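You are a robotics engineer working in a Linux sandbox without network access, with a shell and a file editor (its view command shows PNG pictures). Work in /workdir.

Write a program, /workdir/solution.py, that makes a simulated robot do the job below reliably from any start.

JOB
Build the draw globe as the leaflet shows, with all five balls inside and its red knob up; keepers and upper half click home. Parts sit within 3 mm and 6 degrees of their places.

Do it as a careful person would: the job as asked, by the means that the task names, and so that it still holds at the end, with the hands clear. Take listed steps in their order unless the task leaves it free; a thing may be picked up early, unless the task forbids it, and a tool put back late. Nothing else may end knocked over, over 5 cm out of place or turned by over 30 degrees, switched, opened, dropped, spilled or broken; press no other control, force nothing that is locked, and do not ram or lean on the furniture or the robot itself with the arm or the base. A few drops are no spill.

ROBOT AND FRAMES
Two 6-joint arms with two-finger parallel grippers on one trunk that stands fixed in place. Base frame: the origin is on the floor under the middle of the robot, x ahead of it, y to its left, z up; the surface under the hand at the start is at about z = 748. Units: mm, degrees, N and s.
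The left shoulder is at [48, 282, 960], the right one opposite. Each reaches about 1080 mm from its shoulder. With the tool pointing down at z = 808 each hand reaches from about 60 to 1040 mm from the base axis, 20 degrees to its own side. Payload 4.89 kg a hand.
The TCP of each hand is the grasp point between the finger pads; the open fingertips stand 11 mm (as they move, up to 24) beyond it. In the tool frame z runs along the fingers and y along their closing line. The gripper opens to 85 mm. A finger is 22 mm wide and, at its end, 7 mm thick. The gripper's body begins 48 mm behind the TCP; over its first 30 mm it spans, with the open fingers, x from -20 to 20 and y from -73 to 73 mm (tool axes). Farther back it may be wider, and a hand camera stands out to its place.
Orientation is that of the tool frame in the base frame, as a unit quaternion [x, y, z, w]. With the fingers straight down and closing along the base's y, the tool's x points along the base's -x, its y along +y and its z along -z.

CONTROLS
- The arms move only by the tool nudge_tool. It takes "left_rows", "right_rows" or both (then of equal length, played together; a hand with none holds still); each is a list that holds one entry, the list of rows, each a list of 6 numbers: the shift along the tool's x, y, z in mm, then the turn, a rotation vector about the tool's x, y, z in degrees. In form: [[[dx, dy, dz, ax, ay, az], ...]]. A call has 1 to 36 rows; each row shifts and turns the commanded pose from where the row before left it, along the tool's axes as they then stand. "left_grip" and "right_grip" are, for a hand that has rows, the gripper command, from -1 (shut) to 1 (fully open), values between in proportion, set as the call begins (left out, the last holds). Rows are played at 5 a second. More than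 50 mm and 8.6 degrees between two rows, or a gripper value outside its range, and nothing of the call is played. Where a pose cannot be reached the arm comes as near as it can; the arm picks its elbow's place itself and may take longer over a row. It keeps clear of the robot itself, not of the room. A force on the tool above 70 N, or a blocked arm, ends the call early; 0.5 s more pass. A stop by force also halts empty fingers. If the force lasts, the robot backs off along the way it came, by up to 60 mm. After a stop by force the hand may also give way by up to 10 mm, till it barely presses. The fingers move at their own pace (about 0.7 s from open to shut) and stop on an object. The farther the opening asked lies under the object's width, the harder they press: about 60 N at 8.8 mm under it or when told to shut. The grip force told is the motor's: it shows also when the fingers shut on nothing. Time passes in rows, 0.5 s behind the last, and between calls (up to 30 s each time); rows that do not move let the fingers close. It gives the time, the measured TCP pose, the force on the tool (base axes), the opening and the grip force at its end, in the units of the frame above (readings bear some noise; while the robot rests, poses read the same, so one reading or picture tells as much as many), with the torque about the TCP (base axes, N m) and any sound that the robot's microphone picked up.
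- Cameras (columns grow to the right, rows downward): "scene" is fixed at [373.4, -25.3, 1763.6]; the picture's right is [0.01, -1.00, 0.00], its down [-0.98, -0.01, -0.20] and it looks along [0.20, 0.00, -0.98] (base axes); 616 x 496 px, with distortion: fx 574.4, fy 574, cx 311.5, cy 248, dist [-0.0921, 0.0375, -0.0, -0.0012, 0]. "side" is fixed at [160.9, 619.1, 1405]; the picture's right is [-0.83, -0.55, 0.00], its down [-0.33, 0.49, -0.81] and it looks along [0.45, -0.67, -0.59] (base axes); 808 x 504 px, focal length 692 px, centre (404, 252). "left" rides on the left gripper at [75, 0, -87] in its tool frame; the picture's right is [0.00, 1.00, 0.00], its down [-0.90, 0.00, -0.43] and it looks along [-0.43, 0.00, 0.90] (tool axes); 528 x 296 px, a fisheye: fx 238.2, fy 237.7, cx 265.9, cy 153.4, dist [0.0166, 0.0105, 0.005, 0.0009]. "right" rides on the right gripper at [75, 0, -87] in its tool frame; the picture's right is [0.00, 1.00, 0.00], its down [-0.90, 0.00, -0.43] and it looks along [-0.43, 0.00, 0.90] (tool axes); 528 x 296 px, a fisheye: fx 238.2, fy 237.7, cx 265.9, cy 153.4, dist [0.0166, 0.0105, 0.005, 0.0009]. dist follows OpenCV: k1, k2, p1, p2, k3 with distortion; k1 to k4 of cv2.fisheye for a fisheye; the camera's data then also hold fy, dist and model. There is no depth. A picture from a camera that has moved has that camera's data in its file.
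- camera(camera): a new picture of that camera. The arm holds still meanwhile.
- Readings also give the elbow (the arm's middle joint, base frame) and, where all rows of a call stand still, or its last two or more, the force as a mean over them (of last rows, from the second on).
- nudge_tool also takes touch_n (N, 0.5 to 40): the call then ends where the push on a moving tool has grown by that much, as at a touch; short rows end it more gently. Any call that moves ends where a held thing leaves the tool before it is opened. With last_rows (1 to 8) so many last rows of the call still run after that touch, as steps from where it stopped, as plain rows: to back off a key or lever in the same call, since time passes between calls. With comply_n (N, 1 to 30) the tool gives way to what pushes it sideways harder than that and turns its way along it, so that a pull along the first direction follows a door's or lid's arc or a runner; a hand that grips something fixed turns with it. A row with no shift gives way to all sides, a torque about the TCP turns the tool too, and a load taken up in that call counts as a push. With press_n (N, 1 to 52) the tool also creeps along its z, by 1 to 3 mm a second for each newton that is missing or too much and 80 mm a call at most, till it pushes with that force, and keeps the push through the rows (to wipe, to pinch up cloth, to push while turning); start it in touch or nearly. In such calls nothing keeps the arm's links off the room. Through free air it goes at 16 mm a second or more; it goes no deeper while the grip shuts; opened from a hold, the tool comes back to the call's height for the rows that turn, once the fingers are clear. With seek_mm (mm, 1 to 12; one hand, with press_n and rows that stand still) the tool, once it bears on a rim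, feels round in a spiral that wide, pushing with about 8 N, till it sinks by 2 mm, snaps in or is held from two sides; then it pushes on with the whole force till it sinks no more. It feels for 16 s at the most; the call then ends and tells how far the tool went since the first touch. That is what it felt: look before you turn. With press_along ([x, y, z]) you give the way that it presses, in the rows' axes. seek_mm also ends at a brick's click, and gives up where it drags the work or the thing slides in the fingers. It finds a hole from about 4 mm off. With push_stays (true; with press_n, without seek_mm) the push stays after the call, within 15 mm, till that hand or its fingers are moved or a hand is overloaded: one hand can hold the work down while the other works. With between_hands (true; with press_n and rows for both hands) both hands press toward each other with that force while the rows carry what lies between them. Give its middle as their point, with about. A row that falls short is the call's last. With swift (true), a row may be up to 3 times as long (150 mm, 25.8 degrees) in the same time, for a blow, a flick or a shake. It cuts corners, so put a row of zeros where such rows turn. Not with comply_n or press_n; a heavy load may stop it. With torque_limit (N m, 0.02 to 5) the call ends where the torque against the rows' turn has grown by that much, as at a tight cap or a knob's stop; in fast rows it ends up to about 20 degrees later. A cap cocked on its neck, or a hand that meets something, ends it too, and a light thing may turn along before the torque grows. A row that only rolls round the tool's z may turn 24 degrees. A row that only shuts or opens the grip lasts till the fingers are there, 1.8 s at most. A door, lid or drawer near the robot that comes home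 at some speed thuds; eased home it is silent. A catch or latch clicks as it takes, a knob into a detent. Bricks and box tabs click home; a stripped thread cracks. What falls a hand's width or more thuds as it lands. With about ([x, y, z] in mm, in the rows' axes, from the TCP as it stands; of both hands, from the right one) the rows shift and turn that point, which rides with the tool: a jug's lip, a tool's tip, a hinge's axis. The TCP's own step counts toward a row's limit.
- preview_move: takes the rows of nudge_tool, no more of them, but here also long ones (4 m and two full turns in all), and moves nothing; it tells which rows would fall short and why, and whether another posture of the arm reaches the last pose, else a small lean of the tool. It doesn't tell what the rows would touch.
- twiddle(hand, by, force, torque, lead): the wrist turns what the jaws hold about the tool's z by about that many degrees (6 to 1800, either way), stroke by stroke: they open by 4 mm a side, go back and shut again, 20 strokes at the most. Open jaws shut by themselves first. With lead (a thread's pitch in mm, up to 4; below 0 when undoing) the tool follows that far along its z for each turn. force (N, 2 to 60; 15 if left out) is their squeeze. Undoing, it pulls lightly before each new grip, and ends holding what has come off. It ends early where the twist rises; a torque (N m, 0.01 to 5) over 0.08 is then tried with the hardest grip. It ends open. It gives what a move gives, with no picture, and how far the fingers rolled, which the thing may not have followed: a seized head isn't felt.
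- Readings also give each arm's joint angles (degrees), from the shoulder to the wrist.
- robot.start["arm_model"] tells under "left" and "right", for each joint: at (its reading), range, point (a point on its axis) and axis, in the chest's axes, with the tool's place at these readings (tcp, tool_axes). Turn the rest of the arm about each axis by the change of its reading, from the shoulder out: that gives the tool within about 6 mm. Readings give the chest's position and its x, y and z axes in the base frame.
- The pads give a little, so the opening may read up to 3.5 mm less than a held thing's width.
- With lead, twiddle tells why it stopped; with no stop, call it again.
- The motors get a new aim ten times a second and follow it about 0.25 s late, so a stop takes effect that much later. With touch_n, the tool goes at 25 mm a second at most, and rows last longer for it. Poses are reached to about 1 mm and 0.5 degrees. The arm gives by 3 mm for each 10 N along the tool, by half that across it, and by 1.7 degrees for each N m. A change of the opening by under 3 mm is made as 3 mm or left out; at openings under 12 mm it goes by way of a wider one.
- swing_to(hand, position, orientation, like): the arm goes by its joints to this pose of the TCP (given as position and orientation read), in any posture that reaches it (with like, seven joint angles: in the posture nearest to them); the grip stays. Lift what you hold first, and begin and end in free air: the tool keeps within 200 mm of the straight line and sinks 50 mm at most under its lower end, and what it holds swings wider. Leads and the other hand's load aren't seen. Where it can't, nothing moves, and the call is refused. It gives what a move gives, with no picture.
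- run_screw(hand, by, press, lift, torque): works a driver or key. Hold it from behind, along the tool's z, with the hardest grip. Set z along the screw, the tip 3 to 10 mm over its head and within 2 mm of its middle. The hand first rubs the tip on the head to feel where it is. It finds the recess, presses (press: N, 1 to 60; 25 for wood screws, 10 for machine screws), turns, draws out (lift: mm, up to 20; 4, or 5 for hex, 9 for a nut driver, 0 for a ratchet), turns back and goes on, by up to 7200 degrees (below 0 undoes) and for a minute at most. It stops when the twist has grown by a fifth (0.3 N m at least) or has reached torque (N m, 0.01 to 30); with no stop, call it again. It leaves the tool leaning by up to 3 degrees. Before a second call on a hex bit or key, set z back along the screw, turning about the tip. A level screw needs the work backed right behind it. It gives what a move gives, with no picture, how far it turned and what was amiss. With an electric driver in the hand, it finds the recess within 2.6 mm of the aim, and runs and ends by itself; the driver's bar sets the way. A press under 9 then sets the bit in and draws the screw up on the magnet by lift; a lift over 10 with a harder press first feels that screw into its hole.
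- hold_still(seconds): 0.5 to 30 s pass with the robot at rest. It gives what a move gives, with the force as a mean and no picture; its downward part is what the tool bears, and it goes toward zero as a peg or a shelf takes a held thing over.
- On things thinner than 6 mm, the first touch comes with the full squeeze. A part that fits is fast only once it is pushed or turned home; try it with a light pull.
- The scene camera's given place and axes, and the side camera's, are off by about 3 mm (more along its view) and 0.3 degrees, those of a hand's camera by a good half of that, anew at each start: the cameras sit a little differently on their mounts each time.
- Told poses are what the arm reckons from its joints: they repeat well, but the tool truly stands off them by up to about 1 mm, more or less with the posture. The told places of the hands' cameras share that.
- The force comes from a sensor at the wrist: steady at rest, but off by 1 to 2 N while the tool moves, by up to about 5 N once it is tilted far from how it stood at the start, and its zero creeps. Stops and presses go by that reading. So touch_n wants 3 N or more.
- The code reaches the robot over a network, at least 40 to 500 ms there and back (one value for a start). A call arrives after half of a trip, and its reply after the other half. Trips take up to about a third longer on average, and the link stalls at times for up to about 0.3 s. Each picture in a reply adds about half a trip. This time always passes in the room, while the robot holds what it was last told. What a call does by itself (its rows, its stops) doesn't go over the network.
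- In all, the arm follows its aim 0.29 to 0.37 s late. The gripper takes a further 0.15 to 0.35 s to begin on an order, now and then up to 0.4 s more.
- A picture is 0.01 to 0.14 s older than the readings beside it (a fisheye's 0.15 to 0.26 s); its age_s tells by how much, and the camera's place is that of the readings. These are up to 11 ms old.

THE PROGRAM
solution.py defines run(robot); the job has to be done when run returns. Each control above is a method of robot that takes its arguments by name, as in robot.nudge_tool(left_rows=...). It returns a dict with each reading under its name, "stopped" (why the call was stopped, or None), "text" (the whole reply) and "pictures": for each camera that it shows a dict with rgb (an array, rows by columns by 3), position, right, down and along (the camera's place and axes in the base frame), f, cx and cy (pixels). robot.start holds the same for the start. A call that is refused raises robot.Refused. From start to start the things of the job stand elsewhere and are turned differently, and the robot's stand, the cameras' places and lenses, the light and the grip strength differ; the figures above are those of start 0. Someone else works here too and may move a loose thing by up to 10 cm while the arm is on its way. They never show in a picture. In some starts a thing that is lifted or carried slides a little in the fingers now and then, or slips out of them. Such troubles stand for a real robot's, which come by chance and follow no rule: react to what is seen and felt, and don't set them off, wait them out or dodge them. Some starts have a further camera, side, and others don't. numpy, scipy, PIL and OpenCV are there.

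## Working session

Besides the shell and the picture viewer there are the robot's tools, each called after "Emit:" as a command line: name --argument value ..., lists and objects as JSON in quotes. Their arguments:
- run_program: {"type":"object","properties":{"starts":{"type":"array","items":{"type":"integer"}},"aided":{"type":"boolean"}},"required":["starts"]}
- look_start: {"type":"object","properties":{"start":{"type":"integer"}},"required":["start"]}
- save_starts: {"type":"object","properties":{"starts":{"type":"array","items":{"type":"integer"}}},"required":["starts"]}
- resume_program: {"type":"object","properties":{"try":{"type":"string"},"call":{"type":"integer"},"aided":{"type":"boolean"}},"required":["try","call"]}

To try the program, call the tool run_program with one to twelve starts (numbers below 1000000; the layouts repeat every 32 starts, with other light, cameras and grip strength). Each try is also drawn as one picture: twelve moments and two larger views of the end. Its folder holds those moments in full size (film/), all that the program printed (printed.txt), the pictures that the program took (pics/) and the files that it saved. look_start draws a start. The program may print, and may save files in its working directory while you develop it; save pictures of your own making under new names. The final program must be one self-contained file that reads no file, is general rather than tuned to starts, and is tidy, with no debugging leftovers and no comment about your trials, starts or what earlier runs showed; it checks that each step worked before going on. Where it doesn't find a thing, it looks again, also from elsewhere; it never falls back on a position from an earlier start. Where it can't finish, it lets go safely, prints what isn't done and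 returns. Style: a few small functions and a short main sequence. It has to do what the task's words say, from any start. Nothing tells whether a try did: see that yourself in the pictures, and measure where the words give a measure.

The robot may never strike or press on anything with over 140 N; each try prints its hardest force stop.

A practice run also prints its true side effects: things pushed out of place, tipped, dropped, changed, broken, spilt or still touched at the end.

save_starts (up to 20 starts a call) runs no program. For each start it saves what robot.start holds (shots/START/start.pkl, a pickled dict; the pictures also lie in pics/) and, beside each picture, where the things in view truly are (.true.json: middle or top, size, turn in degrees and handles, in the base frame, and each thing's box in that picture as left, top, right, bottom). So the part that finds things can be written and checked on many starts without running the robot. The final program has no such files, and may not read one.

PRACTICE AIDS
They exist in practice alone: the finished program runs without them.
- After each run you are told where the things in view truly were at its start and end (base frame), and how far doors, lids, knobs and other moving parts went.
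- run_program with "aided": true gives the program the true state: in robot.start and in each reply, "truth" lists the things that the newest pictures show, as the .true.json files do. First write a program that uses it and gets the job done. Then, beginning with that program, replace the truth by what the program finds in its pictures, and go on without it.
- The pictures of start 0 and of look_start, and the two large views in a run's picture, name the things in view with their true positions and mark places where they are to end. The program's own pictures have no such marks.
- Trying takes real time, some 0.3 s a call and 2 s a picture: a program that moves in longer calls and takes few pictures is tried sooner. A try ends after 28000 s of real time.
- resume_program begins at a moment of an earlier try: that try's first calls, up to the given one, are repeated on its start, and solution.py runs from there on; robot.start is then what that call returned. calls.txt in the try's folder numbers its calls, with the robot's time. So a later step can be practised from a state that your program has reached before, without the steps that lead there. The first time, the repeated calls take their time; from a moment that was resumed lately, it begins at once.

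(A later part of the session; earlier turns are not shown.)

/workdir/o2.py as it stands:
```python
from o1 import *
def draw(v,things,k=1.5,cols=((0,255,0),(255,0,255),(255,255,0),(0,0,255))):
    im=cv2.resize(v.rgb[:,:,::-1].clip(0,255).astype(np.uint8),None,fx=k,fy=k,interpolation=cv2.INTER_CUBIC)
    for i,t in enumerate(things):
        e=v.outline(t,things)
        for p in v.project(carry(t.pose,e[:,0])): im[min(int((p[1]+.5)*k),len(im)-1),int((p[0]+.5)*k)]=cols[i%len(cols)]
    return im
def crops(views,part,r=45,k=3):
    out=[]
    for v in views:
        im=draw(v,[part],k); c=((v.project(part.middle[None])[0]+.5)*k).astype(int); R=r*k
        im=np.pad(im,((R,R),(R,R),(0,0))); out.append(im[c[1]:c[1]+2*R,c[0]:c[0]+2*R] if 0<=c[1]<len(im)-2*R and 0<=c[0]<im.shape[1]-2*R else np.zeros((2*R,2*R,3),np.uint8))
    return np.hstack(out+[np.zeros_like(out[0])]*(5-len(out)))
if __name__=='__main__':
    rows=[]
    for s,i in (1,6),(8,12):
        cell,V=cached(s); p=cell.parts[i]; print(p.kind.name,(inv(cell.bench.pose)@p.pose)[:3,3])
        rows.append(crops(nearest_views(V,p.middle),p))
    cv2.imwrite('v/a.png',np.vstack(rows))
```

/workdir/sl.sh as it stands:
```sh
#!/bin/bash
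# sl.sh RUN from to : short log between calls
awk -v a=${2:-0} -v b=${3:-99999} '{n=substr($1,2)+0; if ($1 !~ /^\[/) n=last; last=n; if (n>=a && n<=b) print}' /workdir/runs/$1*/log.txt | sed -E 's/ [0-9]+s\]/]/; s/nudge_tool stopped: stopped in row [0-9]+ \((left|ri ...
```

```bash
cd /workdir; cat src/e_arm.py src/f_plan.py src/g_cell.py
```

```text
# ------------------------------------------------------------------ the arms

SLIDE = 25  # how far a carried part may sink in the fingers unnoticed


class Trouble(Exception):
    """A step that did not go as planned."""


def blend(start, goal, spin, step):
    """Poses on the straight way to `goal`, going round by `spin` degrees about the tool's z."""
    swing = turn_of(inv(start) @ goal @ turned(Z, -spin))
    shift = goal[:3, 3] - start[:3, 3]
    count = int(max(length(shift) / step, (length(swing) + abs(spin)) / 7.5)) + 1
    return [pose(t * shift) @ start @ pose(turn=t * swing) @ turned(Z, t * spin)
            for t in np.arange(1, count + 1) / count]


def straightened(tool):
    """The tool pose swung the short way till its fingers point down."""
    swing = np.degrees(np.arccos(-tool[2, 2].clip(-1, 1))) * unit(np.cross(Z, -tool[2, :3]))
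    return tool @ pose(turn=swing)


class Arm:
    """One arm: where it can reach, what room it takes up, and its calls to the robot."""

    def __init__(self, robot, name):
        self.robot, self.name = robot, name
        self.side = 1 if name == 'left' else -1
        self.mount, self.offset, self.bias = CAMERA_MOUNT, np.zeros(3), np.zeros(3)
        self.reading, self.load, self.hold, self.clicked = robot.start, None, None, False
        self.tool = self.measured

        model = robot.start['arm_model'][name]
        points, sideways = np.array(model['point']), np.array(model['axis'][1])
        in_plane = points - np.outer(points @ sideways, sideways)
        self.shoulder = points[0] + robot.start['chest position']
        self.offsets = (points[[3, 4, 5]] - points[0]) @ sideways
        self.upper_arm, self.forearm = length(in_plane[3] - in_plane[1]), length(in_plane[4] - in_plane[3])
        self.hand = abs((points[5] - model['tcp']) @ model['axis'][6])
        self.wrist = length(np.cross(points[5] - model['tcp'], model['axis'][6]))

    @property
    def gap(self):
        return self.reading[f'{self.name}_finger_gap']

    @property
    def squeezing(self):
        return self.reading[f'{self.name}_gripper_force'] > 10

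    @property
    def measured(self):
        turn = Rotation.from_quat(self.reading[f'{self.name}_orientation']).as_rotvec(degrees=True)
        return pose(self.reading[f'{self.name}_position'] + self.offset + self.bias, turn)

    def look(self):
        """Takes a picture; its place also tells the tool's pose more finely than the readings do."""
        view = View(self.robot.camera(camera=self.name)['pictures'][self.name], self)
        self.bias = self.bias + 0.5 * (view.tool[:3, 3] - self.measured[:3, 3])
        self.follow(view.tool)
        return view

    def follow(self, tool):
        self.tool = tool
        if self.load:
            self.load.pose = tool @ self.hold

    def posture(self, tools):
        """For tool poses: how far out of reach (below 0 if within), the last joint's angle, and the
        joints' places."""
        axis, centre = tools[:, :3, 2], tools[:, :3, 3] - self.hand * tools[:, :3, 2]
        out = centre - self.shoulder
        radius = np.maximum(length(out[:, :2]), 140)
        heading = np.arctan2(out[:, 1], out[:, 0]) - np.arcsin(self.offsets[2] / radius)
        ahead = np.outer(np.cos(heading), X) + np.outer(np.sin(heading), Y)
        sideways = np.cross(Z, ahead)
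        link = np.cross(axis, sideways)
        slant, link = length(link), unit(link)
        twist = np.degrees(np.arctan2((np.cross(link, -tools[:, :3, 0]) * axis).sum(1),
                                      (link * -tools[:, :3, 0]).sum(1)))
        wrist = centre - self.wrist * link
        reach = wrist - self.offsets[2] * sideways - self.shoulder
        span = length(reach)
        along = (self.upper_arm ** 2 - self.forearm ** 2 + span ** 2) / (2 * span)
        rise = np.sqrt((self.upper_arm ** 2 - along ** 2).clip(0))
        elbow = self.shoulder + along[:, None] * unit(reach) + rise[:, None] * np.cross(unit(reach), sideways)
        excess = np.max([span / (self.upper_arm + self.forearm) - 0.975, 1 - span / 240, 1 - radius / 260,
                         np.abs(twist) / 165 - 1, 0.3 - slant, -0.2 - (link * ahead).sum(1)], 0)
        chain = [elbow + self.offsets[0] * sideways, self.shoulder + reach + self.offsets[1] * sideways,
                 wrist, centre, centre + 65 * axis]
        return excess, twist, np.stack(chain, 1)

    def strain(self, tools):
        """How awkward tool poses are: far tilted, far twisted or out of reach."""
        excess, twist, _ = self.posture(tools)
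        tilt = np.degrees(np.arccos(-tools[:, 2, 2].clip(-1, 1)))
        strain = (tilt / 45) ** 2 / 2 + (tilt / 60) ** 6 + (twist / 155) ** 8
        return np.where((excess < 0) & (tilt < 85), strain, np.inf)

    def risk(self, tools, things, gap=None, coarseness=1):
        """For each tool pose: 0 with arm, hand and load far from the things, 1 at a touch."""
        tools = np.reshape(tools, (-1, 4, 4))
        excess, _, chain = self.posture(tools)
        shares = np.linspace(0, 1, 5)[:, None, None, None]
        links = chain[:, :-1] * shares + chain[:, 1:] * (1 - shares)
        points = gripper_points(round(self.gap if gap is None else gap), coarseness)
        if self.load and gap is None:
            points = np.vstack([points, np.pad(carry(self.hold, self.load.shape.points), ((0, 0), (0, 1)))])
        placed = points[:, :3] @ tools[:, :3, :3].transpose(0, 2, 1) + tools[:, None, :3, 3]
        total = 40 * excess.clip(0)
        for thing in things:
            room = (thing.distance(links, True, reach=110) - 70).min((0, 2))
            near = thing.distance(placed[:, ::len(points) // 35], reach=-np.inf).min(1) < 70
            room[near] = np.minimum(room[near], (thing.distance(placed[near], True) - points[:, 3]).min(1))
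            total += np.where(room > 0, np.exp(-room.clip(0) / thing.doubt), 1 - room)
        return total

    def way(self, start, goal, step):
        twists = self.posture(np.array([start, goal]))[1]
        return blend(start, goal, twists[1] - twists[0], step)

    def play(self, tools, settle=2, gap=None, **options):
        """Runs through the poses; tells whether it got through without being stopped."""
        steps = [inv(a) @ b for a, b in zip([self.tool, *tools], tools)]
        rows = [[*map(float, step[:3, 3]), *map(float, turn_of(step))] for step in steps] + [[0.0] * 6] * settle
        if gap is not None:
            options[f'{self.name}_grip'] = float(np.clip(gap / 42.5 - 1, -1, 1))
        for first in range(0, len(rows), 36):
            try:
                self.reading = self.robot.nudge_tool(**{f'{self.name}_rows': [rows[first:first + 36]]}, **options)
            except self.robot.Refused as refusal:
                self.follow(self.measured)
                raise Trouble(f'a move was refused: {refusal}') from refusal
            self.clicked |= 'snap' in str(self.reading.get('heard'))
            if self.reading['stopped']:
                break
        goal = [self.tool, *tools][-1]
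        error = inv(goal) @ self.measured
        astray = max(length(error[:3, 3]), length(turn_of(error))) > 1.5
        self.follow(self.measured if astray or self.reading['stopped'] or 'press_n' in options else goal)
        if self.load and self.gap < 4:
            part, self.load = self.load, None
            part.pose = pose((*part.middle[:2], TABLE_HEIGHT + 10))
            raise Trouble('it slipped out of the fingers')
        return not self.reading['stopped']

    def move(self, goal, step=30, **options):
        return self.play(self.way(self.tool, goal, step), **options)

    def shift(self, offset, step=15, **options):
        return self.move(pose(offset) @ self.tool, step, **options)

    def set_gap(self, gap):
        self.play([], settle=1, gap=gap)

    def press(self, force, direction, **options):
        self.play([], settle=6, press_n=force, press_along=(direction @ self.tool[:3, :3]).tolist(), **options)

    def route(self, goal, things, overhead):
        """A way to `goal` clear of the things: straight if short, else up, across and down."""
        far = length((goal - self.tool)[:3, 3]) > 130
        allowed = 0.05 + 1.2 * self.risk([self.tool, goal], things).max()
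        best, heights = (allowed + 0.7, None), np.arange(min(self.tool[2, 3], goal[2, 3]), 1200, 25)
        for upright, height in itertools.product((False, True), heights):
            raised = [pose(Z * max(0, height - end[2, 3])) @ end for end in (self.tool, goal)]
            across = [straightened(end) for end in raised] if upright else raised
            corners = [self.tool, raised[0], *across, raised[1], goal]
            legs = [leg for leg in zip(corners, corners[1:]) if not np.allclose(*leg)] or [(goal, goal)]
            crossing = np.array([across[0], *self.way(*across, 20)])
            risk = far * self.risk(crossing, [overhead], coarseness=3).max()
            if self.load and risk < best[0]:
                risk += min(0.3, self.risk(pose(-SLIDE * Z) @ crossing, things, coarseness=3).max())
            if risk < best[0]:
                risk += self.risk([tool for leg in legs for tool in self.way(*leg, 12)], things).max()
            if risk < best[0]:
                best = risk, [tool for leg in legs for tool in (*self.way(*leg, 20 if self.load else 40), leg[1])][:-1]
            if risk < allowed:
                break
        if best[1] is None:
            raise Trouble(f'the {self.name} arm has no clear way')
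        return best[1]


# ------------------------------------------------------------------ choosing a grasp

Grasp = collections.namedtuple('Grasp', 'cost arm part grip width seat')
PLAY = 10
STANDOFF = 32
GOOD, FAIR, HOPELESS = 8, 11, 22


def way_in(tool):
    """Upward, as nearly as the space between the pads allows."""
    return unit(Z - tool[:3, 1] * tool[2, 1])


def awkwardness(arm, tools):
    """The arm's strain at the tool poses, which it must also be able to reach from well above."""
    flat = tools.reshape(-1, 4, 4)
    above = flat.copy()
    above[:, 2, 3] = (flat[:, 2, 3] + 60).clip(TABLE_HEIGHT + 240)
    return np.maximum(arm.strain(flat), arm.strain(above)).reshape(tools.shape[:-2])


def best_seat(arm, places, width, entry, things, limit=HOPELESS):
    """Of the tool poses at which a held part could be let go: the least cost, and which it is."""
    strains, best = awkwardness(arm, places), (np.inf, 0)
    least = strains + 10 * arm.risk(places, things, width + PLAY, 3)
    for tried, index in enumerate(np.argsort(least)):
        if least[index] >= min(limit, best[0] - 0.5 * tried):
            break
        way = [pose(offset) @ places[index] for offset in
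               (0 * Z, STANDOFF / 2 * entry, STANDOFF * entry, STANDOFF * entry + 40 * Z, 30 * way_in(places[index]))]
        risk = max(arm.risk(way[:4], things, width).max(), arm.risk(way[::4], things, width + PLAY).max())
        best = min(best, (strains[index] + 10 * risk, index))
    return best


def best_grasp(arm, part, seats, entry, things):
    """The safest grip that takes the part from where it lies to one of the seats."""
    grips, widths, contacts = part.kind.grips
    seats = part.kind.all_ways(seats)
    picks, places = part.pose @ grips, seats @ grips[:, None]
    at_part = awkwardness(arm, picks) + 4 * (1 - contacts)
    least = at_part + awkwardness(arm, places).min(1)
    for width in set(widths):
        some = (widths == width) & (least < HOPELESS)
        least[some] += 10 * arm.risk(picks[some], things, width + PLAY, 3)
    best = Grasp(HOPELESS, arm, part, None, None, None)
    for tried, i in enumerate(np.argsort(least)[:200]):
        if least[i] >= best.cost - 0.02 * tried * (best.grip is not None):
            break
        descent = [pose(way_in(picks[i]) * rise) @ picks[i] for rise in (0, 10, 25, 50)]
        cost = at_part[i] + 10 * max(arm.risk(descent, things, widths[i] + PLAY).max(),
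                                     arm.risk([picks[i], pose(25 * Z) @ picks[i]], things, widths[i]).max())
        more, j = best_seat(arm, places[i], widths[i], entry, things, best.cost - cost)
        if cost + more < best.cost:
            best = Grasp(cost + more, arm, part, grips[i], widths[i], seats[j])
    return best


# ------------------------------------------------------------------ keeping track of the scene

SURVEY = [(-30, 280, 90), (-30, 90, 90), (60, 60, 15), (60, 250, 15),
          (-90, 250, -15), (-90, 60, -15), (-30, 200, -90), (-30, 40, -90)]


def hand_down(at, yaw=0, tilt=0):
    return pose(at, yaw * Z) @ DOWN @ turned(Y, tilt)


def gaze(point, reach, yaw, tilt):
    """The tool pose that puts the point in the middle of its camera's picture."""
    return hand_down(point, yaw, tilt) @ pose(turn=turn_of(CAMERA_MOUNT)) @ pose(-reach * Z) @ inv(CAMERA_MOUNT)


class Cell:
    """The two arms, and what is known to stand before them."""

    def __init__(self, robot):
        self.arms = Arm(robot, 'left'), Arm(robot, 'right')
        self.table = Thing(TABLE, pose((450, 0, TABLE_HEIGHT)))
        self.bench = self.base = None
        self.around, self.parts, self.lost = [], [], []
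        self.survey_spins = itertools.cycle((0, 12, -12))

    def loose(self, kind):
        return [part for part in self.parts if part.kind is kind and not part.fitted]

    def fitted(self, kind):
        return [part for part in self.parts if part.kind is kind and part.fitted]

    def lacking(self, kind):
        return len(PLACES[kind]) - len(self.fitted(kind))

    def misfit(self, part):
        """The shift, in the base's axes, and the angle by which a part is off its place."""
        here = inv(self.base.pose) @ part.pose
        place = min(PLACES[part.kind], key=lambda place: part.kind.apart(here, place)[0])
        return Thing(part.shape, here).middle - Thing(part.shape, place).middle, part.kind.apart(here, place)[1]

    @property
    def finished_globe(self):
        return [Thing(kind.shape, self.base.pose @ place) for kind in PLACES for place in PLACES[kind][:2]]

    @property
    def globe(self):
        """The base and the parts that are built onto it."""
        return [part for part in self.parts if part.fitted and part.kind is not BALLS]

    @property
    def supports(self):
        trays = [thing for thing in self.around if thing.shape is OTHER_KIT]
        return [thing for thing in (self.table, self.bench, *trays, *self.globe) if thing]

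    @property
    def overhead(self):
        """The layer in which a loose part might stand unseen."""
        height = 100 if len(self.fitted(UPRIGHTS)) == 2 else 140
        return Thing(Shape([box(4000, 4000, (0, height))]), pose(TABLE_HEIGHT * Z), 3)

    def things(self, *but):
        loose = [part for part in self.parts if not part.fitted]
        return [thing for thing in dict.fromkeys(self.supports + self.around + loose) if thing not in but]

    def evidence(self, views, region, step, *but):
        backdrop = [thing for thing in self.things(self.table, *but) if thing.shape is not SHIRTS]
        return Evidence(views, region, step, [thing for thing in self.supports if thing not in but], backdrop)

    def go(self, arm, goal):
        if not arm.play(arm.route(goal, self.things(arm.load), self.overhead)):
            arm.play([])
            raise Trouble(f'the {arm.name} arm was stopped on its way')

    def park(self, arm):
        goal = hand_down((480, 560 * arm.side, 1120))
        if length(arm.tool[:3, 3] - goal[:3, 3]) > 20:
            self.go(arm, goal)

    def make_way(self, arm):
        self.park(self.arms[self.arms[0] is arm])

    def look_at(self, arm, point, yaws, reach=240, at=()):
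        """Pictures of a point from about these directions, taken with the hand overhead."""
        self.make_way(arm)
        spin, tilt, back = np.array(list(itertools.product(range(-90, 91, 15), (0, -15, 15), (0, 30, 60, 100)))).T
        things, views = self.things(arm.load), []
        for yaw in yaws:
            tools = np.array([gaze(point, *choice) for choice in zip(reach + back, yaw + spin, tilt)])
            rays = point + np.linspace(0.12, 0.9, 25)[:, None, None] * ((tools @ CAMERA_MOUNT)[:, :3, 3] - point)
            hidden = (distance(self.things(arm.load, *at), rays) < 6).any(0)
            cost = (spin / 45) ** 2 + np.abs(tilt) / 30 + back / 60 + 2 * hidden + arm.strain(tools)
            self.go(arm, tools[np.argmin(cost + 30 * arm.risk(tools, things + [self.overhead]))])
            views.append(arm.look())
        return views


def find_bench(cell):
    """Looks down from high up until the trays are found, and sets out what stands by them."""
    views = []
    for ahead in 560, 700, 450:
        for arm in cell.arms:
            arm.shift((1100 - arm.tool[2, 3]) * Z, 40, gap=85)
            arm.move(hand_down((ahead, 260 * arm.side, 1100)), 40)
            views.append(arm.look())
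        region = box((300, 1050), 1300, (TABLE_HEIGHT - 8, TABLE_HEIGHT + 32))
        bench, like = cell.evidence(views, region, 4).find(BENCHES, [], 4)
        if like > LIKELY:
            cell.bench, cell.table.pose, bench.doubt = bench, bench.pose, 1
            leaflets = [Thing(LEAFLET, bench.pose @ pose(y * Y), 4) for y in range(-81, 82, 3)]
            cell.around = [Thing(SHIRTS, bench.pose, 4), Thing(OTHER_KIT, bench.pose, 3),
                           max(leaflets, key=lambda leaflet: edge_share([leaflet], views))]
            return views
    raise Trouble('the bench with the kit was not found')


def survey(cell):
    """Pictures of the whole bench, from slightly other places each time."""
    views, spin = [], next(cell.survey_spins)
    for arm in cell.arms:
        side = arm.side * np.sign(cell.bench.pose[1, 1])
        for x, y, yaw in SURVEY:
            point = carry(cell.bench.pose, x * X + y * side * Y)
            views += cell.look_at(arm, point, [yaw * arm.side + spin], 300)
    return views


def plate_side(base, views, things):
    """Above 0 if the brass name plate is on the base's -y face, below 0 if on the other."""
    lead = 0
    for side in -1, 1:
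        face = base.pose @ pose(55 * side * Y)
        facing = [view for view in views if side * unit(carry(inv(face), view.camera[:3, 3]))[1] > 0.25]
        plate, blank = (colour_at(carry(base.pose, np.array([(x, 55.3 * side, z) for x in xs for z in (9, 12, 15)])),
                                  WOOD, facing, things) for xs in (range(-40, 41, 4), (-85, -75, -65, 65, 75, 85)))
        if len(plate) > 40 and len(blank) > 8:
            lead -= side * (np.mean(plate) - np.mean(blank) - 0.3)
    return lead


def find_base(cell, views):
    """Finds the base and which way it faces, and tunes both cameras on it and on the trays."""
    for _ in range(3):
        base, like = cell.evidence(views, box((-210, 170), 600, (-8, 32), cell.bench.pose), 4).find(BASES, [], 3)
        lead = plate_side(base, views, [base, *cell.things()])
        if like > LIKELY and abs(lead) > 0.15:
            break
        views += survey(cell)
    else:
        raise Trouble('the base, or its name plate, was not found')
    base.pose, base.fitted, base.doubt = base.pose @ turned(Z, 180 * (lead < 0)), True, 1
    cell.base, cell.parts = base, [base]
    refine([cell.bench], views, [base], SLIDING)
    for arm in cell.arms:
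        calibrate(arm, [view for view in views if view.arm is arm], [cell.bench, base])
    refine([base], views, [], SLIDING)


def take_stock(cell, views, width=840):
    """Finds all the loose parts afresh, the large ones first."""
    cell.parts = [part for part in cell.parts if part.fitted]
    evidence = cell.evidence(views, box((-216, 220), width, (-7.5, 135), cell.bench.pose), 3)
    for kind in UPPER_HALVES, LOWER_HALVES, UPRIGHTS, WHEELS, KEEPERS, BALLS:
        for _ in range(cell.lacking(kind)):
            part, like = evidence.find(kind, cell.things())
            if like > LIKELY / 2:
                cell.parts.append(part)
                evidence.explain([part])


def relocate(cell, part, views):
    """Fits a loose part to new views, searching round its place if need be; gives its likeness."""
    others = cell.things(part)
    refine([part], views, others, part.kind.slack)
    part.settle(cell.supports)
    like = np.nan_to_num(likeness(part, views, others))
    for reach, step in (part.kind.size + 130, 3), (part.kind.size + 15, 1 + part.kind.size / 40):
        if like > SURE:
            break
        region = box(2 * reach, 2 * reach, (-7.5, min(150, part.middle[2] - TABLE_HEIGHT + reach)),
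                     pose((*part.middle[:2], TABLE_HEIGHT)))
        found, found_like = cell.evidence(views, region, step, part).find(part.kind, others)
        if found_like > max(like, LIKELY / 2):
            part.pose, like = found.pose, found_like
    if part.kind is WHEELS:
        read_roll(part, views)
    if part.kind is BALLS:
        part.pose = pose(part.middle, turn_of(cell.bench.pose))
    return like


def inspect(cell, arm, part):
    """Looks closely at a loose part and checks on its neighbours, any of which may have been moved."""
    expected = Part(part.kind, part.pose)
    for _ in range(3):
        point = part.middle
        views = cell.look_at(arm, point, (100 * arm.side, 0, -100 * arm.side), at=[part])
        for other in [other for other in cell.parts if not other.fitted and other is not part]:
            if length(other.middle - point) < 170 and likeness(other, views, cell.things()) < LIKELY:
                if relocate(cell, other, views) < LIKELY:
                    cell.parts.remove(other)
        if relocate(cell, part, views) < LIKELY and length(part.middle - point) < 25:
            break
        if length(part.middle - point) < 25:
            return views
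    cell.parts.remove(part)
    cell.lost.append(expected)
    raise Trouble('it is not where it was')


def check_globe(cell, arm):
    """Looks at the globe as it stands, finds it again if it was moved, and fits its parts anew."""
    base = cell.base
    for _ in range(3):
        point = carry(base.pose, 40 * Z * min(2, len(cell.globe) - 1))
        views = cell.look_at(arm, point, (70 * arm.side, -70 * arm.side), 260, cell.globe)
        refine(cell.globe, views, cell.things(), SLIDING)
        if likeness(base, views, cell.things()) > SURE:
            break
        evidence = cell.evidence(views, box(460, 400, (-8, 32), base.pose), 4, *cell.globe)
        found, like = evidence.find(BASES, cell.things(*cell.globe), 3)
        if like > max(LIKELY, likeness(base, views, cell.things())):
            motion = found.pose @ turned(Z, 180 * (found.pose[:3, 0] @ base.pose[:3, 0] < 0)) @ inv(base.pose)
            for part in cell.globe:
                part.pose = motion @ part.pose
    for part in cell.globe[1:]:
        plays = [turned(Y, 0.6 * way) if part.kind is UPRIGHTS else pose(way * base.pose[:3, 0] @ part.pose[:3, :3])
                 for way in (0, -3.5, 3.5)]
        part.pose = best_fit(part.shape, part.pose @ plays, views, cell.things(part),
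                             (1.5, 1, FIXED, 0.5, 1, 0.5), pose(part.pose[:3, 3], turn_of(base.pose))).pose
    return views
```

```bash
cd /workdir; cat exp/log.py lv.py tr.py ed.py
```

```text
# ================================================================== DEV ONLY: logging and resuming
import os, pickle, sys, time, json, traceback
np.set_printoptions(precision=1, suppress=True, linewidth=200, floatmode='fixed')
NAME = {'base': 'draw globe base', 'upright': 'forked upright', 'keeper': 'axle keeper', 'hand wheel': 'hand wheel', 'ball': 'number ball', 'lower half': 'lower globe half', 'upper half': 'upper globe half'}
class D: calls = 0; t = 0; truth = []; cell = None; last = None; t0 = time.time(); views = []
def LOG(*a):
    with open('log.txt', 'a') as f: print(f'[{D.calls} {D.t:.0f}s]', *a, file=f)
class Proxy:
    def __init__(s, r): s._r = r; s.start = r.start; s.Refused = r.Refused
    def __getattr__(s, n):
        def call(**k):
            out = getattr(s._r, n)(**k); D.calls += 1; D.t = out.get('t', D.t)
            if n == 'camera':
                D.truth = out.get('truth') or []
                D.last = out['pictures'][k['camera']]
            if out.get('stopped') or out.get('heard'): LOG('   ', n, 'stopped:', str(out.get('stopped')).split('; the comm')[0][:130], '| heard:', out.get('heard'))
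            return out
        return call
def terr(p):
    T = [t for t in D.truth if t['name'] == NAME.get(p.kind.name)]
    if not T: return ''
    t = min(T, key=lambda t: length(t['centre'] - p.middle)); tilt = np.degrees(np.arccos(p.pose[2, 2].clip(-1, 1)))
    top = carry(p.pose, p.shape.points); c = (top.min(0) + top.max(0)) / 2
    return f"err{c - t['centre']} tilt {tilt:.0f}/{t.get('tilt')} yaw {np.degrees(np.arctan2(p.pose[1,0],p.pose[0,0])):.0f}/{t.get('yaw')}"
def state(cell):
    return dict(bench=cell.bench and cell.bench.pose, around=[t.pose for t in cell.around], parts=[(p.kind.name, p.pose, p.fitted) for p in cell.parts],
                arms=[(a.mount, a.offset, a.bias, a.tool) for a in cell.arms])
def restore(cell, d):
    K = {k.name: k for k in [*PLACES, BASES]}
    cell.bench = Part(BENCHES, d['bench']); cell.bench.doubt = 1; cell.table.pose = d['bench']
    cell.around = [Thing(sh, w, db) for sh, w, db in zip((SHIRTS, OTHER_KIT, LEAFLET), d['around'], (4, 3, 4))]
    cell.parts = [Part(K[n], w) for n, w, f in d['parts']]; cell.base = cell.parts[0]
    for p, (n, w, f) in zip(cell.parts, d['parts']): p.fitted, p.clicked, p.doubt = f, f, 1 if f else p.doubt
    for a, (m, o, b, t) in zip(cell.arms, d['arms']): a.mount, a.offset, a.bias, a.tool = m, o, b, t
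def wrap(name, after=None, before=None, owner=None):
    f = getattr(owner, name) if owner else globals()[name]
    def g(*a, **k):
        b = before(*a, **k) if before else None
        out = f(*a, **k)
        if after: after(out, b, *a, **k)
        return out
    setattr(owner, name, g) if owner else globals().__setitem__(name, g)
def _fit(cell, kind):
    os.makedirs('st', exist_ok=True); pickle.dump(state(cell), open(f'st/{D.calls}.pkl', 'wb')); LOG(f'== {kind.name} (real {time.time()-D.t0:.0f}s cpu {time.process_time():.0f}s)')
def _look(v, b, arm):
    os.makedirs('st', exist_ok=True)
    pickle.dump((arm.name, D.last, arm.gap, state(D.cell), arm.load and D.cell.parts.index(arm.load), D.truth), open(f'st/v{D.calls}.pkl', 'wb')); v.n = D.calls
def _like(out, b, part, views, others):
    who = sys._getframe(2).f_code.co_name
    if who not in ('find', 'still_there') and not (who == 'inspect' and not out < SURE): LOG(f'    like {who} {part.kind.name} {out:.2f}', terr(part))
tl = lambda T: np.degrees(np.arccos(-T[2, 2].clip(-1, 1)))
def _pick(cell, g, views): LOG(f'  pick {g.arm.name} cost {g.cost:.1f} tilt {tl(g.part.pose@g.grip):.0f}/{tl(g.seat@g.grip):.0f} w {g.width} at', (inv(cell.bench.pose) @ g.part.pose)[:3, 3], 'up', g.part.pose[2, :3])
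def delta(a, b): e = inv(a) @ b; return np.r_[e[:3, 3], turn_of(e)]
class Trouble(Exception):
    def __init__(s, m): super().__init__(m); os.makedirs('st', exist_ok=True); pickle.dump(state(D.cell), open(f'st/t{D.calls}.pkl', 'wb')); LOG('!! TROUBLE', m, 'in', [f.name for f in traceback.extract_stack()[-5:-1]])
wrap('fit_one', before=_fit); wrap('look', _look, owner=Arm); wrap('likeness', _like)
wrap('pick_up', lambda o, b, c, g, v: LOG(f'  held gap {g.arm.gap:.1f}'), _pick)
wrap('check_hold', lambda o, b, arm, *a: LOG('    hold change', np.r_[(arm.hold - b)[:3, 3], turn_of(arm.hold @ inv(b))]), lambda arm, *a: arm.hold)
wrap('lower_onto', lambda o, b, arm, seat, entry, *a: LOG(f'    short {shortfall(arm, seat, entry):.1f} F', np.array(arm.reading[arm.name+'_contact_force'])))
wrap('sighted', lambda o, b, cell, view, seat: LOG(f'    sighted {edge_share(cell.globe, [view], cell.things()):.2f}', (o - seat)[:3, 3], terr(view.arm.load) if view.arm.load else ''))
wrap('still_there', lambda o, b, p, v, th: LOG(f'    there {o} {p.kind.name} edge {edge_share([p], [v], th, .5):.2f}', terr(p)))
wrap('press', lambda o, b, arm, f, *a, **k: LOG(f'    press {f} moved', arm.tool[:3, 3] - b, 'clicked', arm.clicked), lambda arm, *a, **k: arm.tool[:3, 3].copy(), owner=Arm)
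wrap('take_stock', lambda o, b, cell, *v: LOG('  stock', *[f'{p.kind.name[:3]}{(inv(cell.bench.pose) @ p.pose)[:3, 3].round().astype(int)}' for p in cell.parts]))
wrap('find_base', lambda o, b, cell, v: LOG('  calib', *[np.r_[delta(CAMERA_MOUNT, a.mount), a.offset] for a in cell.arms], terr(cell.base)))
wrap('check_globe', lambda o, b, cell, *a: LOG('    globe', *[f'{p.kind.name[:3]}{cell.misfit(p)[0][:2]}' for p in cell.globe[1:]], 'base moved', delta(b, cell.base.pose)[[0, 1, 5]]), lambda cell, *a: cell.base.pose)
wrap('lead', before=lambda cell, p, sh: LOG('== lead', p.kind.name, sh[0]))
wrap('pushed_away', lambda o, *a: LOG('    pushed', o))
_init, _run, _prepare = Cell.__init__, run, prepare
def _cell(s, robot): _init(s, robot); D.cell = s
Cell.__init__ = _cell
def prepare(cell):
    if cell.arms[0].robot.start.get('pictures') and cell.arms[0].robot.start['t'] < 1: return _prepare(cell)
    folder, call = open('/workdir/resume.txt').read().split(); D.calls = int(call)
    restore(cell, pickle.load(open(f'/workdir/runs/{folder}/st/{call}.pkl', 'rb')))
    for a in cell.arms: a.tool = a.measured
    return True
def run(robot):
    try: _run(Proxy(robot))
    except Exception: LOG(traceback.format_exc()); raise
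    import resource; LOG(f'END real {time.time()-D.t0:.0f}s cpu {time.process_time():.0f}s rss {resource.getrusage(0).ru_maxrss>>10}')
"""lv.py RUN call[:x,y,r] ... : overlays the logged state on logged views -> v/a.png"""
from o2 import *
def restore(d,s):
    robot=types.SimpleNamespace(start=common.start(s%32)); cell=Cell(robot); K={k.name:k for k in [*PLACES,BASES]}
    if d['bench'] is not None:
        cell.bench=Part(BENCHES,d['bench']); cell.bench.doubt=1; cell.table.pose=d['bench']
    cell.around=[Thing(sh,w,db) for sh,w,db in zip((SHIRTS,OTHER_KIT,LEAFLET),d['around'],(4,3,4))]
    cell.parts=[Part(K[n],w) for n,w,f in d['parts']]; cell.base=cell.parts[0] if cell.parts else None
    for p,(n,w,f) in zip(cell.parts,d['parts']): p.fitted,p.doubt=f,1 if f else p.doubt
    for a,(m,o,b,t) in zip(cell.arms,d['arms']): a.mount,a.offset,a.bias,a.tool=m,o,b,t
    return cell
def folder(run): return glob.glob(f'/workdir/runs/{run}*')[0]
def lstate(run,n):
    f=folder(run); return restore(pickle.load(open(f'{f}/st/{n}.pkl','rb')),int(f.split('start')[-1]))
def lview(run,n,cell=None):
    f=folder(run); name,p,gap,d,ld,truth=pickle.load(open(f'{f}/st/v{n}.pkl','rb'))
    c=cell or restore(d,int(f.split('start')[-1])); a=c.arms[name=='right']; a.reading=dict(a.reading); a.reading[name+'_finger_gap']=gap
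    if ld and not cell: a.load=c.parts[ld]; a.hold=inv(a.tool)@a.load.pose
    v=View(p,a); v.truth=truth; return c,v
def calls(run): return sorted(int(os.path.basename(x)[1:-4]) for x in glob.glob(folder(run)+'/st/v*.pkl'))
if __name__=='__main__':
    ims=[]
    for a in sys.argv[2:]:
        n,_,z=a.partition(':'); cell,v=lview(sys.argv[1],int(n))
        if z:
            x,y,r=map(int,z.split(',')); k=220/r; im=np.pad(draw(v,cell.parts,k),((440,440),(440,440),(0,0))); im=im[int(y*k)+440-185:int(y*k)+440+185,int(x*k)+440-330:int(x*k)+440+330]
        else: im=draw(v,cell.parts,1.25)
        ims.append(cv2.putText(im.copy(),n,(30,30),0,.8,(0,255,255),2))
    ims+=[np.zeros_like(ims[0])]*(len(ims)%2)
    cv2.imwrite('v/a.png',np.vstack([np.hstack(ims[i:i+2]) for i in range(0,len(ims),2)]))
"""tr.py RUN call... : logged truth in the base's frame"""
import pickle,sys,glob,numpy as np
np.set_printoptions(precision=1,suppress=True,linewidth=200)
f=glob.glob(f'/workdir/runs/{sys.argv[1]}*')[0]; C=sorted(int(x.split('/v')[-1][:-4]) for x in glob.glob(f+'/st/v*.pkl'))
B=None
for n in C:
    T=pickle.load(open(f'{f}/st/v{n}.pkl','rb'))[5]
    B=([t for t in T if t['name']=='draw globe base'] or [B])[0]
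    if str(n) not in sys.argv[2:] and not(n==C[-1] and len(sys.argv)==2): continue
    a=np.radians(B['yaw']); R=np.array([[np.cos(a),np.sin(a),0],[-np.sin(a),np.cos(a),0],[0,0,1]]); o=np.array([*B['centre'][:2],740])
    print(n,'base',B['centre'],B['yaw'],*[f"{t['name'].split()[-1 if 'half' not in t['name'] else 0][:3]}{R@(t['centre']-o)}t{t.get('tilt')}" for t in T if t is not B and np.hypot(*(t['centre']-o)[:2])<110])
def sub(p,*pairs):
    p='/workdir/'+p; s=open(p).read()
    for a,b in zip(pairs[::2],pairs[1::2]):
        assert s.count(a)==1,(p,a,s.count(a)); s=s.replace(a,b)
    open(p,'w').write(s)
```

```bash
cd /workdir; ls runs | tail -20; W=200 ./sl.sh 019_start7 0 9999 | grep -v "like " | cut -c1-190 | sed -n 1,140p
```

```text
016_start21
016_start24
016_start27
016_start3
016_start5
016_start8
016_start9
017_start5
018_start0
018_start17
018_start21
018_start5
018_start7
018_start9
019_start0
019_start1
019_start14
019_start24
019_start7
019_start9
[40] calib [1.3 -0.1 3.6 0.0 0.3 -0.1 0.2 0.6 0.5] [-1.0 -0.4 -0.8 -0.2 0.1 -0.0 0.1 -0.3 -0.4] err[-0.4 0.8 0.0] tilt 0/0 yaw -90/-90.0
[40] stock bas[1 0 0] upp[-59 -252 8] low[66 208 65] upr[99 -14 0] upr[-185 68 0] han[-114 81 22] kee[-90 327 8] kee[-83 175 16] bal[-202 -26 8] bal[129 -98 8] bal[50 -155 15] bal[-31 -153 1
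[40] == upright (real 220s cpu 62s)
[47] pick left cost 0.0 tilt 0/0 w 14 at [-184.9 68.8 -0.0] up [0.0 -0.0 1.0]
[50] there True upright edge 0.76 err[-1.1 0.8 -0.1] tilt 0/0 yaw 14/-166.0
[55] held gap 14.0
[57] there True upright edge 0.52 err[-1.0 0.3 0.3] tilt 0/0 yaw 90/-90.0
[57] hold change [0.0 0.0 0.0 0.0 -0.0 0.0]
[57] sighted 0.71 [-0.1 -0.1 -0.1] err[-1.0 0.3 0.3] tilt 0/0 yaw 90/-90.0
[59] touch
[59] short 0.6 F [0.7 -0.5 1.1]
[60] press 10 moved [0.0 -0.3 0.0] clicked False
[66] globe upr[0.2 0.0] base moved [0.3 -0.5 0.1]
[66] == upright (real 287s cpu 64s)
[73] pick right cost 0.0 tilt 0/0 w 14 at [99.5 -14.6 0.0] up [-0.0 0.0 1.0]
[76] there True upright edge 0.72 err[0.6 0.3 -0.1] tilt 0/0 yaw 95/95.0
[81] held gap 14.0
[83] there True upright edge 0.57 err[0.3 0.5 -0.3] tilt 1/1 yaw 91/91.0
[83] hold change [0.0 0.0 0.0 -0.0 0.0 0.0]
[83] sighted 0.55 [0.4 0.2 -0.0] err[0.3 0.5 -0.3] tilt 1/1 yaw 91/91.0
[85] touch
[85] short 0.2 F [-0.4 -0.2 1.3]
[86] press 10 moved [0.1 0.0 0.0] clicked False
[92] globe upr[-0.0 -0.0] upr[0.7 0.1] base moved [-0.2 0.5 -0.1]
[92] == lower half (real 339s cpu 67s)
[99] pick left cost 0.0 tilt 0/0 w 8 at [66.1 207.8 64.9] up [0.0 0.0 1.0]
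[102] there True lower half edge 0.68 err[-0.5 0.6 1.4] tilt 0/0 yaw 90/-90.0
[107] held gap 7.9
[109] there True lower half edge 0.63 err[0.1 1.2 -0.2] tilt 1/0 yaw 90/-90.0
[109] hold change [-0.5 -0.4 1.5 0.1 -0.1 0.4]
[109] sighted 0.51 [-0.5 0.4 0.0] err[0.1 1.2 -0.2] tilt 1/0 yaw 90/-90.0
[111] touch
[111] short -0.4 F [-0.5 -1.0 -1.5]
[117] globe low[0.3 -0.1] upr[-0.4 -0.1] upr[0.7 0.3] base moved [0.2 -0.6 0.2]
[117] == keeper (real 391s cpu 71s)
[123] pick left cost 3.0 tilt 15/15 w 34.0 at [-83.0 175.4 16.0] up [-1.0 -0.0 0.0]
[126] there True keeper edge 0.56 err[2.7 3.8 0.0] tilt 90/90 yaw -119/-135.0
[131] held gap 34.0
[134] touch
[134] short 0.0 F [-0.1 0.1 0.1]
[138] == keeper (real 449s cpu 85s)
[144] pick left cost 6.0 tilt 48/45 w 34.0 at [-149.1 190.3 16.3] up [-1.0 0.0 -0.1]
[147] there True keeper edge 0.57 err[0.0 1.2 0.0] tilt 90/90 yaw 78/180.0
[152] held gap 34.0
[153] nudge_tool stopped: stopped in row 11 (left hand): the held thing left the tool | heard: thud
[153] !! TROUBLE it slipped out of the fingers in ['fit_one', 'insert', 'go', 'play']
[155] == keeper (real 478s cpu 87s)
[167] pick left cost 2.0 tilt 0/0 w 34.0 at [-85.2 84.3 8.0] up [-1.0 0.0 -0.0]
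[170] there True keeper edge 0.59 err[0.4 -0.3 0.0] tilt 90/90 yaw 111/170.0
[175] held gap 34.0
[178] touch
[178] short 1.2 F [-1.1 0.0 0.8]
[182] == keeper (real 584s cpu 118s)
[188] pick left cost 5.8 tilt 45/45 w 34.0 at [-90.3 190.9 16.0] up [-1.0 0.0 -0.0]
[191] there True keeper edge 0.51 err[-0.3 1.2 0.0] tilt 90/90 yaw 162/180.0
[196] held gap 34.0
[198] there True keeper edge 0.67 err[-1.0 -2.5 -0.8] tilt 6/1 yaw -90/90.0
[198] hold change [-1.0 -0.1 2.4 0.1 6.6 -0.0]
[198] sighted 0.63 [0.1 -0.2 -0.3] err[-1.0 -2.5 -0.8] tilt 6/1 yaw -90/90.0
[200] touch
[200] short 2.4 F [-1.5 -2.0 2.5]
[201] press 15 moved [0.2 0.1 -1.6] clicked False
[202] press 25 moved [0.4 0.4 -0.5] clicked False
[207] touch
[208] | heard: snap
[208] press 30 moved [0.8 -0.2 -1.7] clicked True
[214] globe low[0.9 -0.1] upr[-0.2 -0.2] upr[-0.1 0.3] kee[-0.9 0.7] base moved [0.0 0.3 -0.2]
[214] == keeper (real 653s cpu 123s)
[220] pick left cost 2.6 tilt 0/0 w 34.0 at [-89.0 326.3 8.0] up [-1.0 0.0 0.0]
[223] there True keeper edge 0.53 err[-1.1 0.8 0.0] tilt 90/90 yaw 126/-85.0
[228] held gap 34.0
[231] touch
[231] short 0.2 F [0.2 -0.7 0.6]
[235] == keeper (real 748s cpu 158s)
[242] pick right cost 6.2 tilt 45/46 w 34.0 at [19.7 219.7 16.0] up [-1.0 0.0 -0.0]
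[245] there True keeper edge 0.47 err[0.4 0.3 0.0] tilt 90/90 yaw -3/0.0
[250] held gap 34.0
[252] there True keeper edge 0.52 err[-0.2 3.2 -6.8] tilt 10/0 yaw 90/-90.0
[252] hold change [-1.8 -0.1 6.6 0.0 9.1 0.1]
[252] sighted 0.56 [0.3 -0.2 -0.1] err[-0.2 3.2 -6.8] tilt 10/0 yaw 90/-90.0
[254] short -2.5 F [4.8 5.3 -0.9]
[255] press 15 moved [0.3 -0.6 -4.6] clicked False
[256] press 25 moved [0.1 -0.4 -0.7] clicked False
[261] touch
[262] press 30 moved [0.6 0.8 -0.1] clicked False
[263] press 42 moved [-0.2 -0.2 -0.2] clicked False
[264] press 52 moved [0.2 0.2 0.0] clicked False
[270] globe low[0.8 -0.1] upr[-0.6 0.1] upr[0.1 0.3] kee[0.7 0.9] kee[-0.4 0.8] base moved [0.0 1.2 0.1]
[270] == hand wheel (real 833s cpu 165s)
[277] pick left cost 1.4 tilt 2/15 w 43 at [-142.8 103.9 21.6] up [-0.0 0.2 1.0]
[280] there True hand wheel edge 0.60 err[0.1 0.9 -0.4] tilt 10/100 yaw -135/-135.0
[285] held gap 43.6
[286] nudge_tool stopped: stopped in row 36 (left hand): the held thing left the tool | heard: thud
[287] !! TROUBLE it slipped out of the fingers in ['fit_one', 'insert', 'go', 'play']
[289] == hand wheel (real 877s cpu 168s)
[296] !! TROUBLE it is not where it was in ['g', 'fit_one', 'fetch', 'inspect']
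[296] == hand wheel (real 904s cpu 179s)
[330] stock bas[2 0 0] low[1 -1 110] upr[1 -71 6] upr[1 72 6] kee[3 -74 130] kee[2 73 130] upp[-60 -252 8] bal[128 -98 8] bal[-202 -26 8] bal[49 -156 15] bal[-30 -158 13] bal[-124 -78 8]
[330] == hand wheel (real 979s cpu 205s)
[364] stock bas[2 0 0] low[1 -1 110] upr[1 -71 6] upr[1 72 6] kee[3 -74 130] kee[2 73 130] upp[-59 -252 8] han[40 6 41] bal[129 -98 8] bal[32 -115 15] bal[-31 -156 15] bal[-202 -25 8] bal[-1
[364] == hand wheel (real 1065s cpu 230s)
[376] pick right cost 4.3 tilt 34/53 w 43 at [30.6 -118.2 14.8] up [-1.0 0.1 0.2]
[379] there True hand wheel edge 0.48 err[-0.1 0.0 -0.0] tilt 81/97 yaw -93/90.0
[384] held gap 42.5
[384] !! TROUBLE the right arm has no clear way in ['fit_one', 'insert', 'go', 'route']
[389] touch
[389] short -0.3 F [-2.3 -4.5 0.8]
[391] == hand wheel (real 1174s cpu 252s)
[397] pick right cost 4.2 tilt 45/45 w 43 at [-138.9 -126.3 16.0] up [-1.0 0.0 0.0]
[400] there True hand wheel edge 0.54 err[-0.4 0.7 -0.0] tilt 90/90 yaw 159/88.0
[405] held gap 42.5
[407] there True hand wheel edge 0.34 err[-0.0 0.0 -0.0] tilt 90/90 yaw 90/-90.0
[407] hold change [0.0 0.0 0.0 -0.0 -0.0 0.0]
[407] sighted 0.60 [-0.1 -0.7 0.5] err[-0.0 0.0 -0.0] tilt 90/90 yaw 90/-90.0
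[409] short -4.0 F [5.3 5.2 -2.1]
[411] pushed False
[417] globe low[1.0 0.1] upr[-1.0 -0.4] upr[0.1 0.5] kee[-0.6 0.7] kee[-0.3 0.6] han[0.8 0.1] base moved [-0.2 -0.2 -0.0]
[417] == ball (real 1237s cpu 259s)
[423] pick right cost 0.2 tilt 0/0 w 15 at [-29.6 -155.5 15.5] up [0.0 0.0 1.0]
[426] there True ball edge 0.44 err[-0.6 1.2 0.5] tilt 0/0 yaw 0/98.0
[431] held gap 14.8
[433] there True ball edge 0.42 err[-0.2 1.0 -0.5] tilt 0/0 yaw -60/37.0
[433] hold change [0.0 0.0 0.0 0.0 0.0 -0.0]
[433] sighted 0.56 [0.3 -0.2 -0.0] err[-0.2 1.0 -0.5] tilt 0/0 yaw -60/37.0
[435] short -2.5 F [0.8 0.9 0.0]
[437] == ball (real 1281s cpu 266s)
[443] pick right cost 0.2 tilt 0/0 w 15 at [49.6 -155.3 15.5] up [0.0 0.0 1.0]
[446] there True ball edge 0.40 err[-0.4 1.2 0.5] tilt 0/0 yaw 0/160.0
[451] held gap 14.8
[453] there True ball edge 0.37 err[-0.3 0.8 -0.3] tilt 0/0 yaw -30/130.0
[453] hold change [0.0 0.0 0.0 0.0 -0.0 -0.0]
[453] sighted 0.52 [0.3 -0.2 -0.1] err[-0.3 0.8 -0.3] tilt 0/0 yaw -30/130.0
[455] short -2.5 F [0.7 1.4 0.3]
[457] == ball (real 1318s cpu 269s)
[463] pick right cost 2.9 tilt 0/0 w 15 at [128.7 -98.4 7.5] up [0.0 0.0 1.0]
[466] there True ball edge 0.58 err[0.0 0.4 0.5] tilt 0/0 yaw 0/-118.0
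[471] held gap 14.8
[473] there True ball edge 0.48 err[-0.1 0.5 -0.6] tilt 1/0 yaw 0/-118.0
[473] hold change [0.0 0.0 0.0 0.0 0.0 -0.0]
[473] sighted 0.50 [0.2 -0.1 -0.6] err[-0.1 0.5 -0.6] tilt 1/0 yaw 0/-118.0
```

```bash
cd /workdir; python tr.py 019_start7 214 269 270 417; ls runs/019_start7; cat runs/019_start7/printed.txt; python lv.py 019_start7 197:264,200,80 198:264,200,80 249:264,200,80 252:264,200,80 2>&1 | tail -3; ls runs/019_start7/st | grep -E "v(19|24|25|26|27)[0-9]"
```

```text
214 base [690.0, -20.0, 752.0] -90.0 upr[-73.   0.  65.]t0 upr[73. -0. 65.]t0 low[ 1. -0. 85.]t0 kee[-73.   0. 127.]t0
270 base [691.0, -20.0, 752.0] -90.0 upr[-73.   0.  65.]t0 upr[73. -0. 65.]t0 low[ 1. -1. 85.]t0 kee[-73.   0. 127.]t0 kee[ 74.  -0. 127.]t0
417 base [691.0, -20.0, 752.0] -90.0 upr[-73.   0.  65.]t0 upr[73. -0. 65.]t0 low[ 1. -1. 85.]t1 whe[ 92.  -0. 110.]t91 kee[-73.   0. 127.]t0 kee[ 73.  -0. 127.]t0
calls.txt
film
film.png
log.txt
pics
printed.txt
solution.py
st
keeper: it slipped out of the fingers
hand wheel: it slipped out of the fingers
hand wheel: it is not where it was
hand wheel: the right arm has no clear way
Not done: keeper was not heard to click
    f=folder(run); name,p,gap,d,ld,truth=pickle.load(open(f'{f}/st/v{n}.pkl','rb'))
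                                                     ~~~~^^^^^^^^^^^^^^^^^^^^^^^^^
FileNotFoundError: [Errno 2] No such file or directory: '/workdir/runs/019_start7/st/v197.pkl'
v191.pkl
v195.pkl
v198.pkl
v240.pkl
v242.pkl
v245.pkl
v249.pkl
v252.pkl
v268.pkl
v270.pkl
v273.pkl
v275.pkl
v277.pkl
```

```bash
cd /workdir; python lv.py 019_start7 195:264,190,90 198:264,190,90 249:264,190,90 252:264,190,90; sed -n 250,266p runs/019_start7/calls.txt | cut -c1-330
```

```text
250 646.8 s nudge_tool
251 654.1 s nudge_tool
252 654.1 s camera
253 656.0 s nudge_tool
254 660.1 s nudge_tool
255 662.1 s nudge_tool
256 664.0 s nudge_tool
257 665.8 s nudge_tool
258 668.3 s nudge_tool
259 669.9 s nudge_tool
260 675.1 s nudge_tool
261 678.0 s nudge_tool
262 679.9 s nudge_tool
263 681.9 s nudge_tool
264 683.8 s nudge_tool
265 685.4 s nudge_tool
266 687.4 s nudge_tool
```

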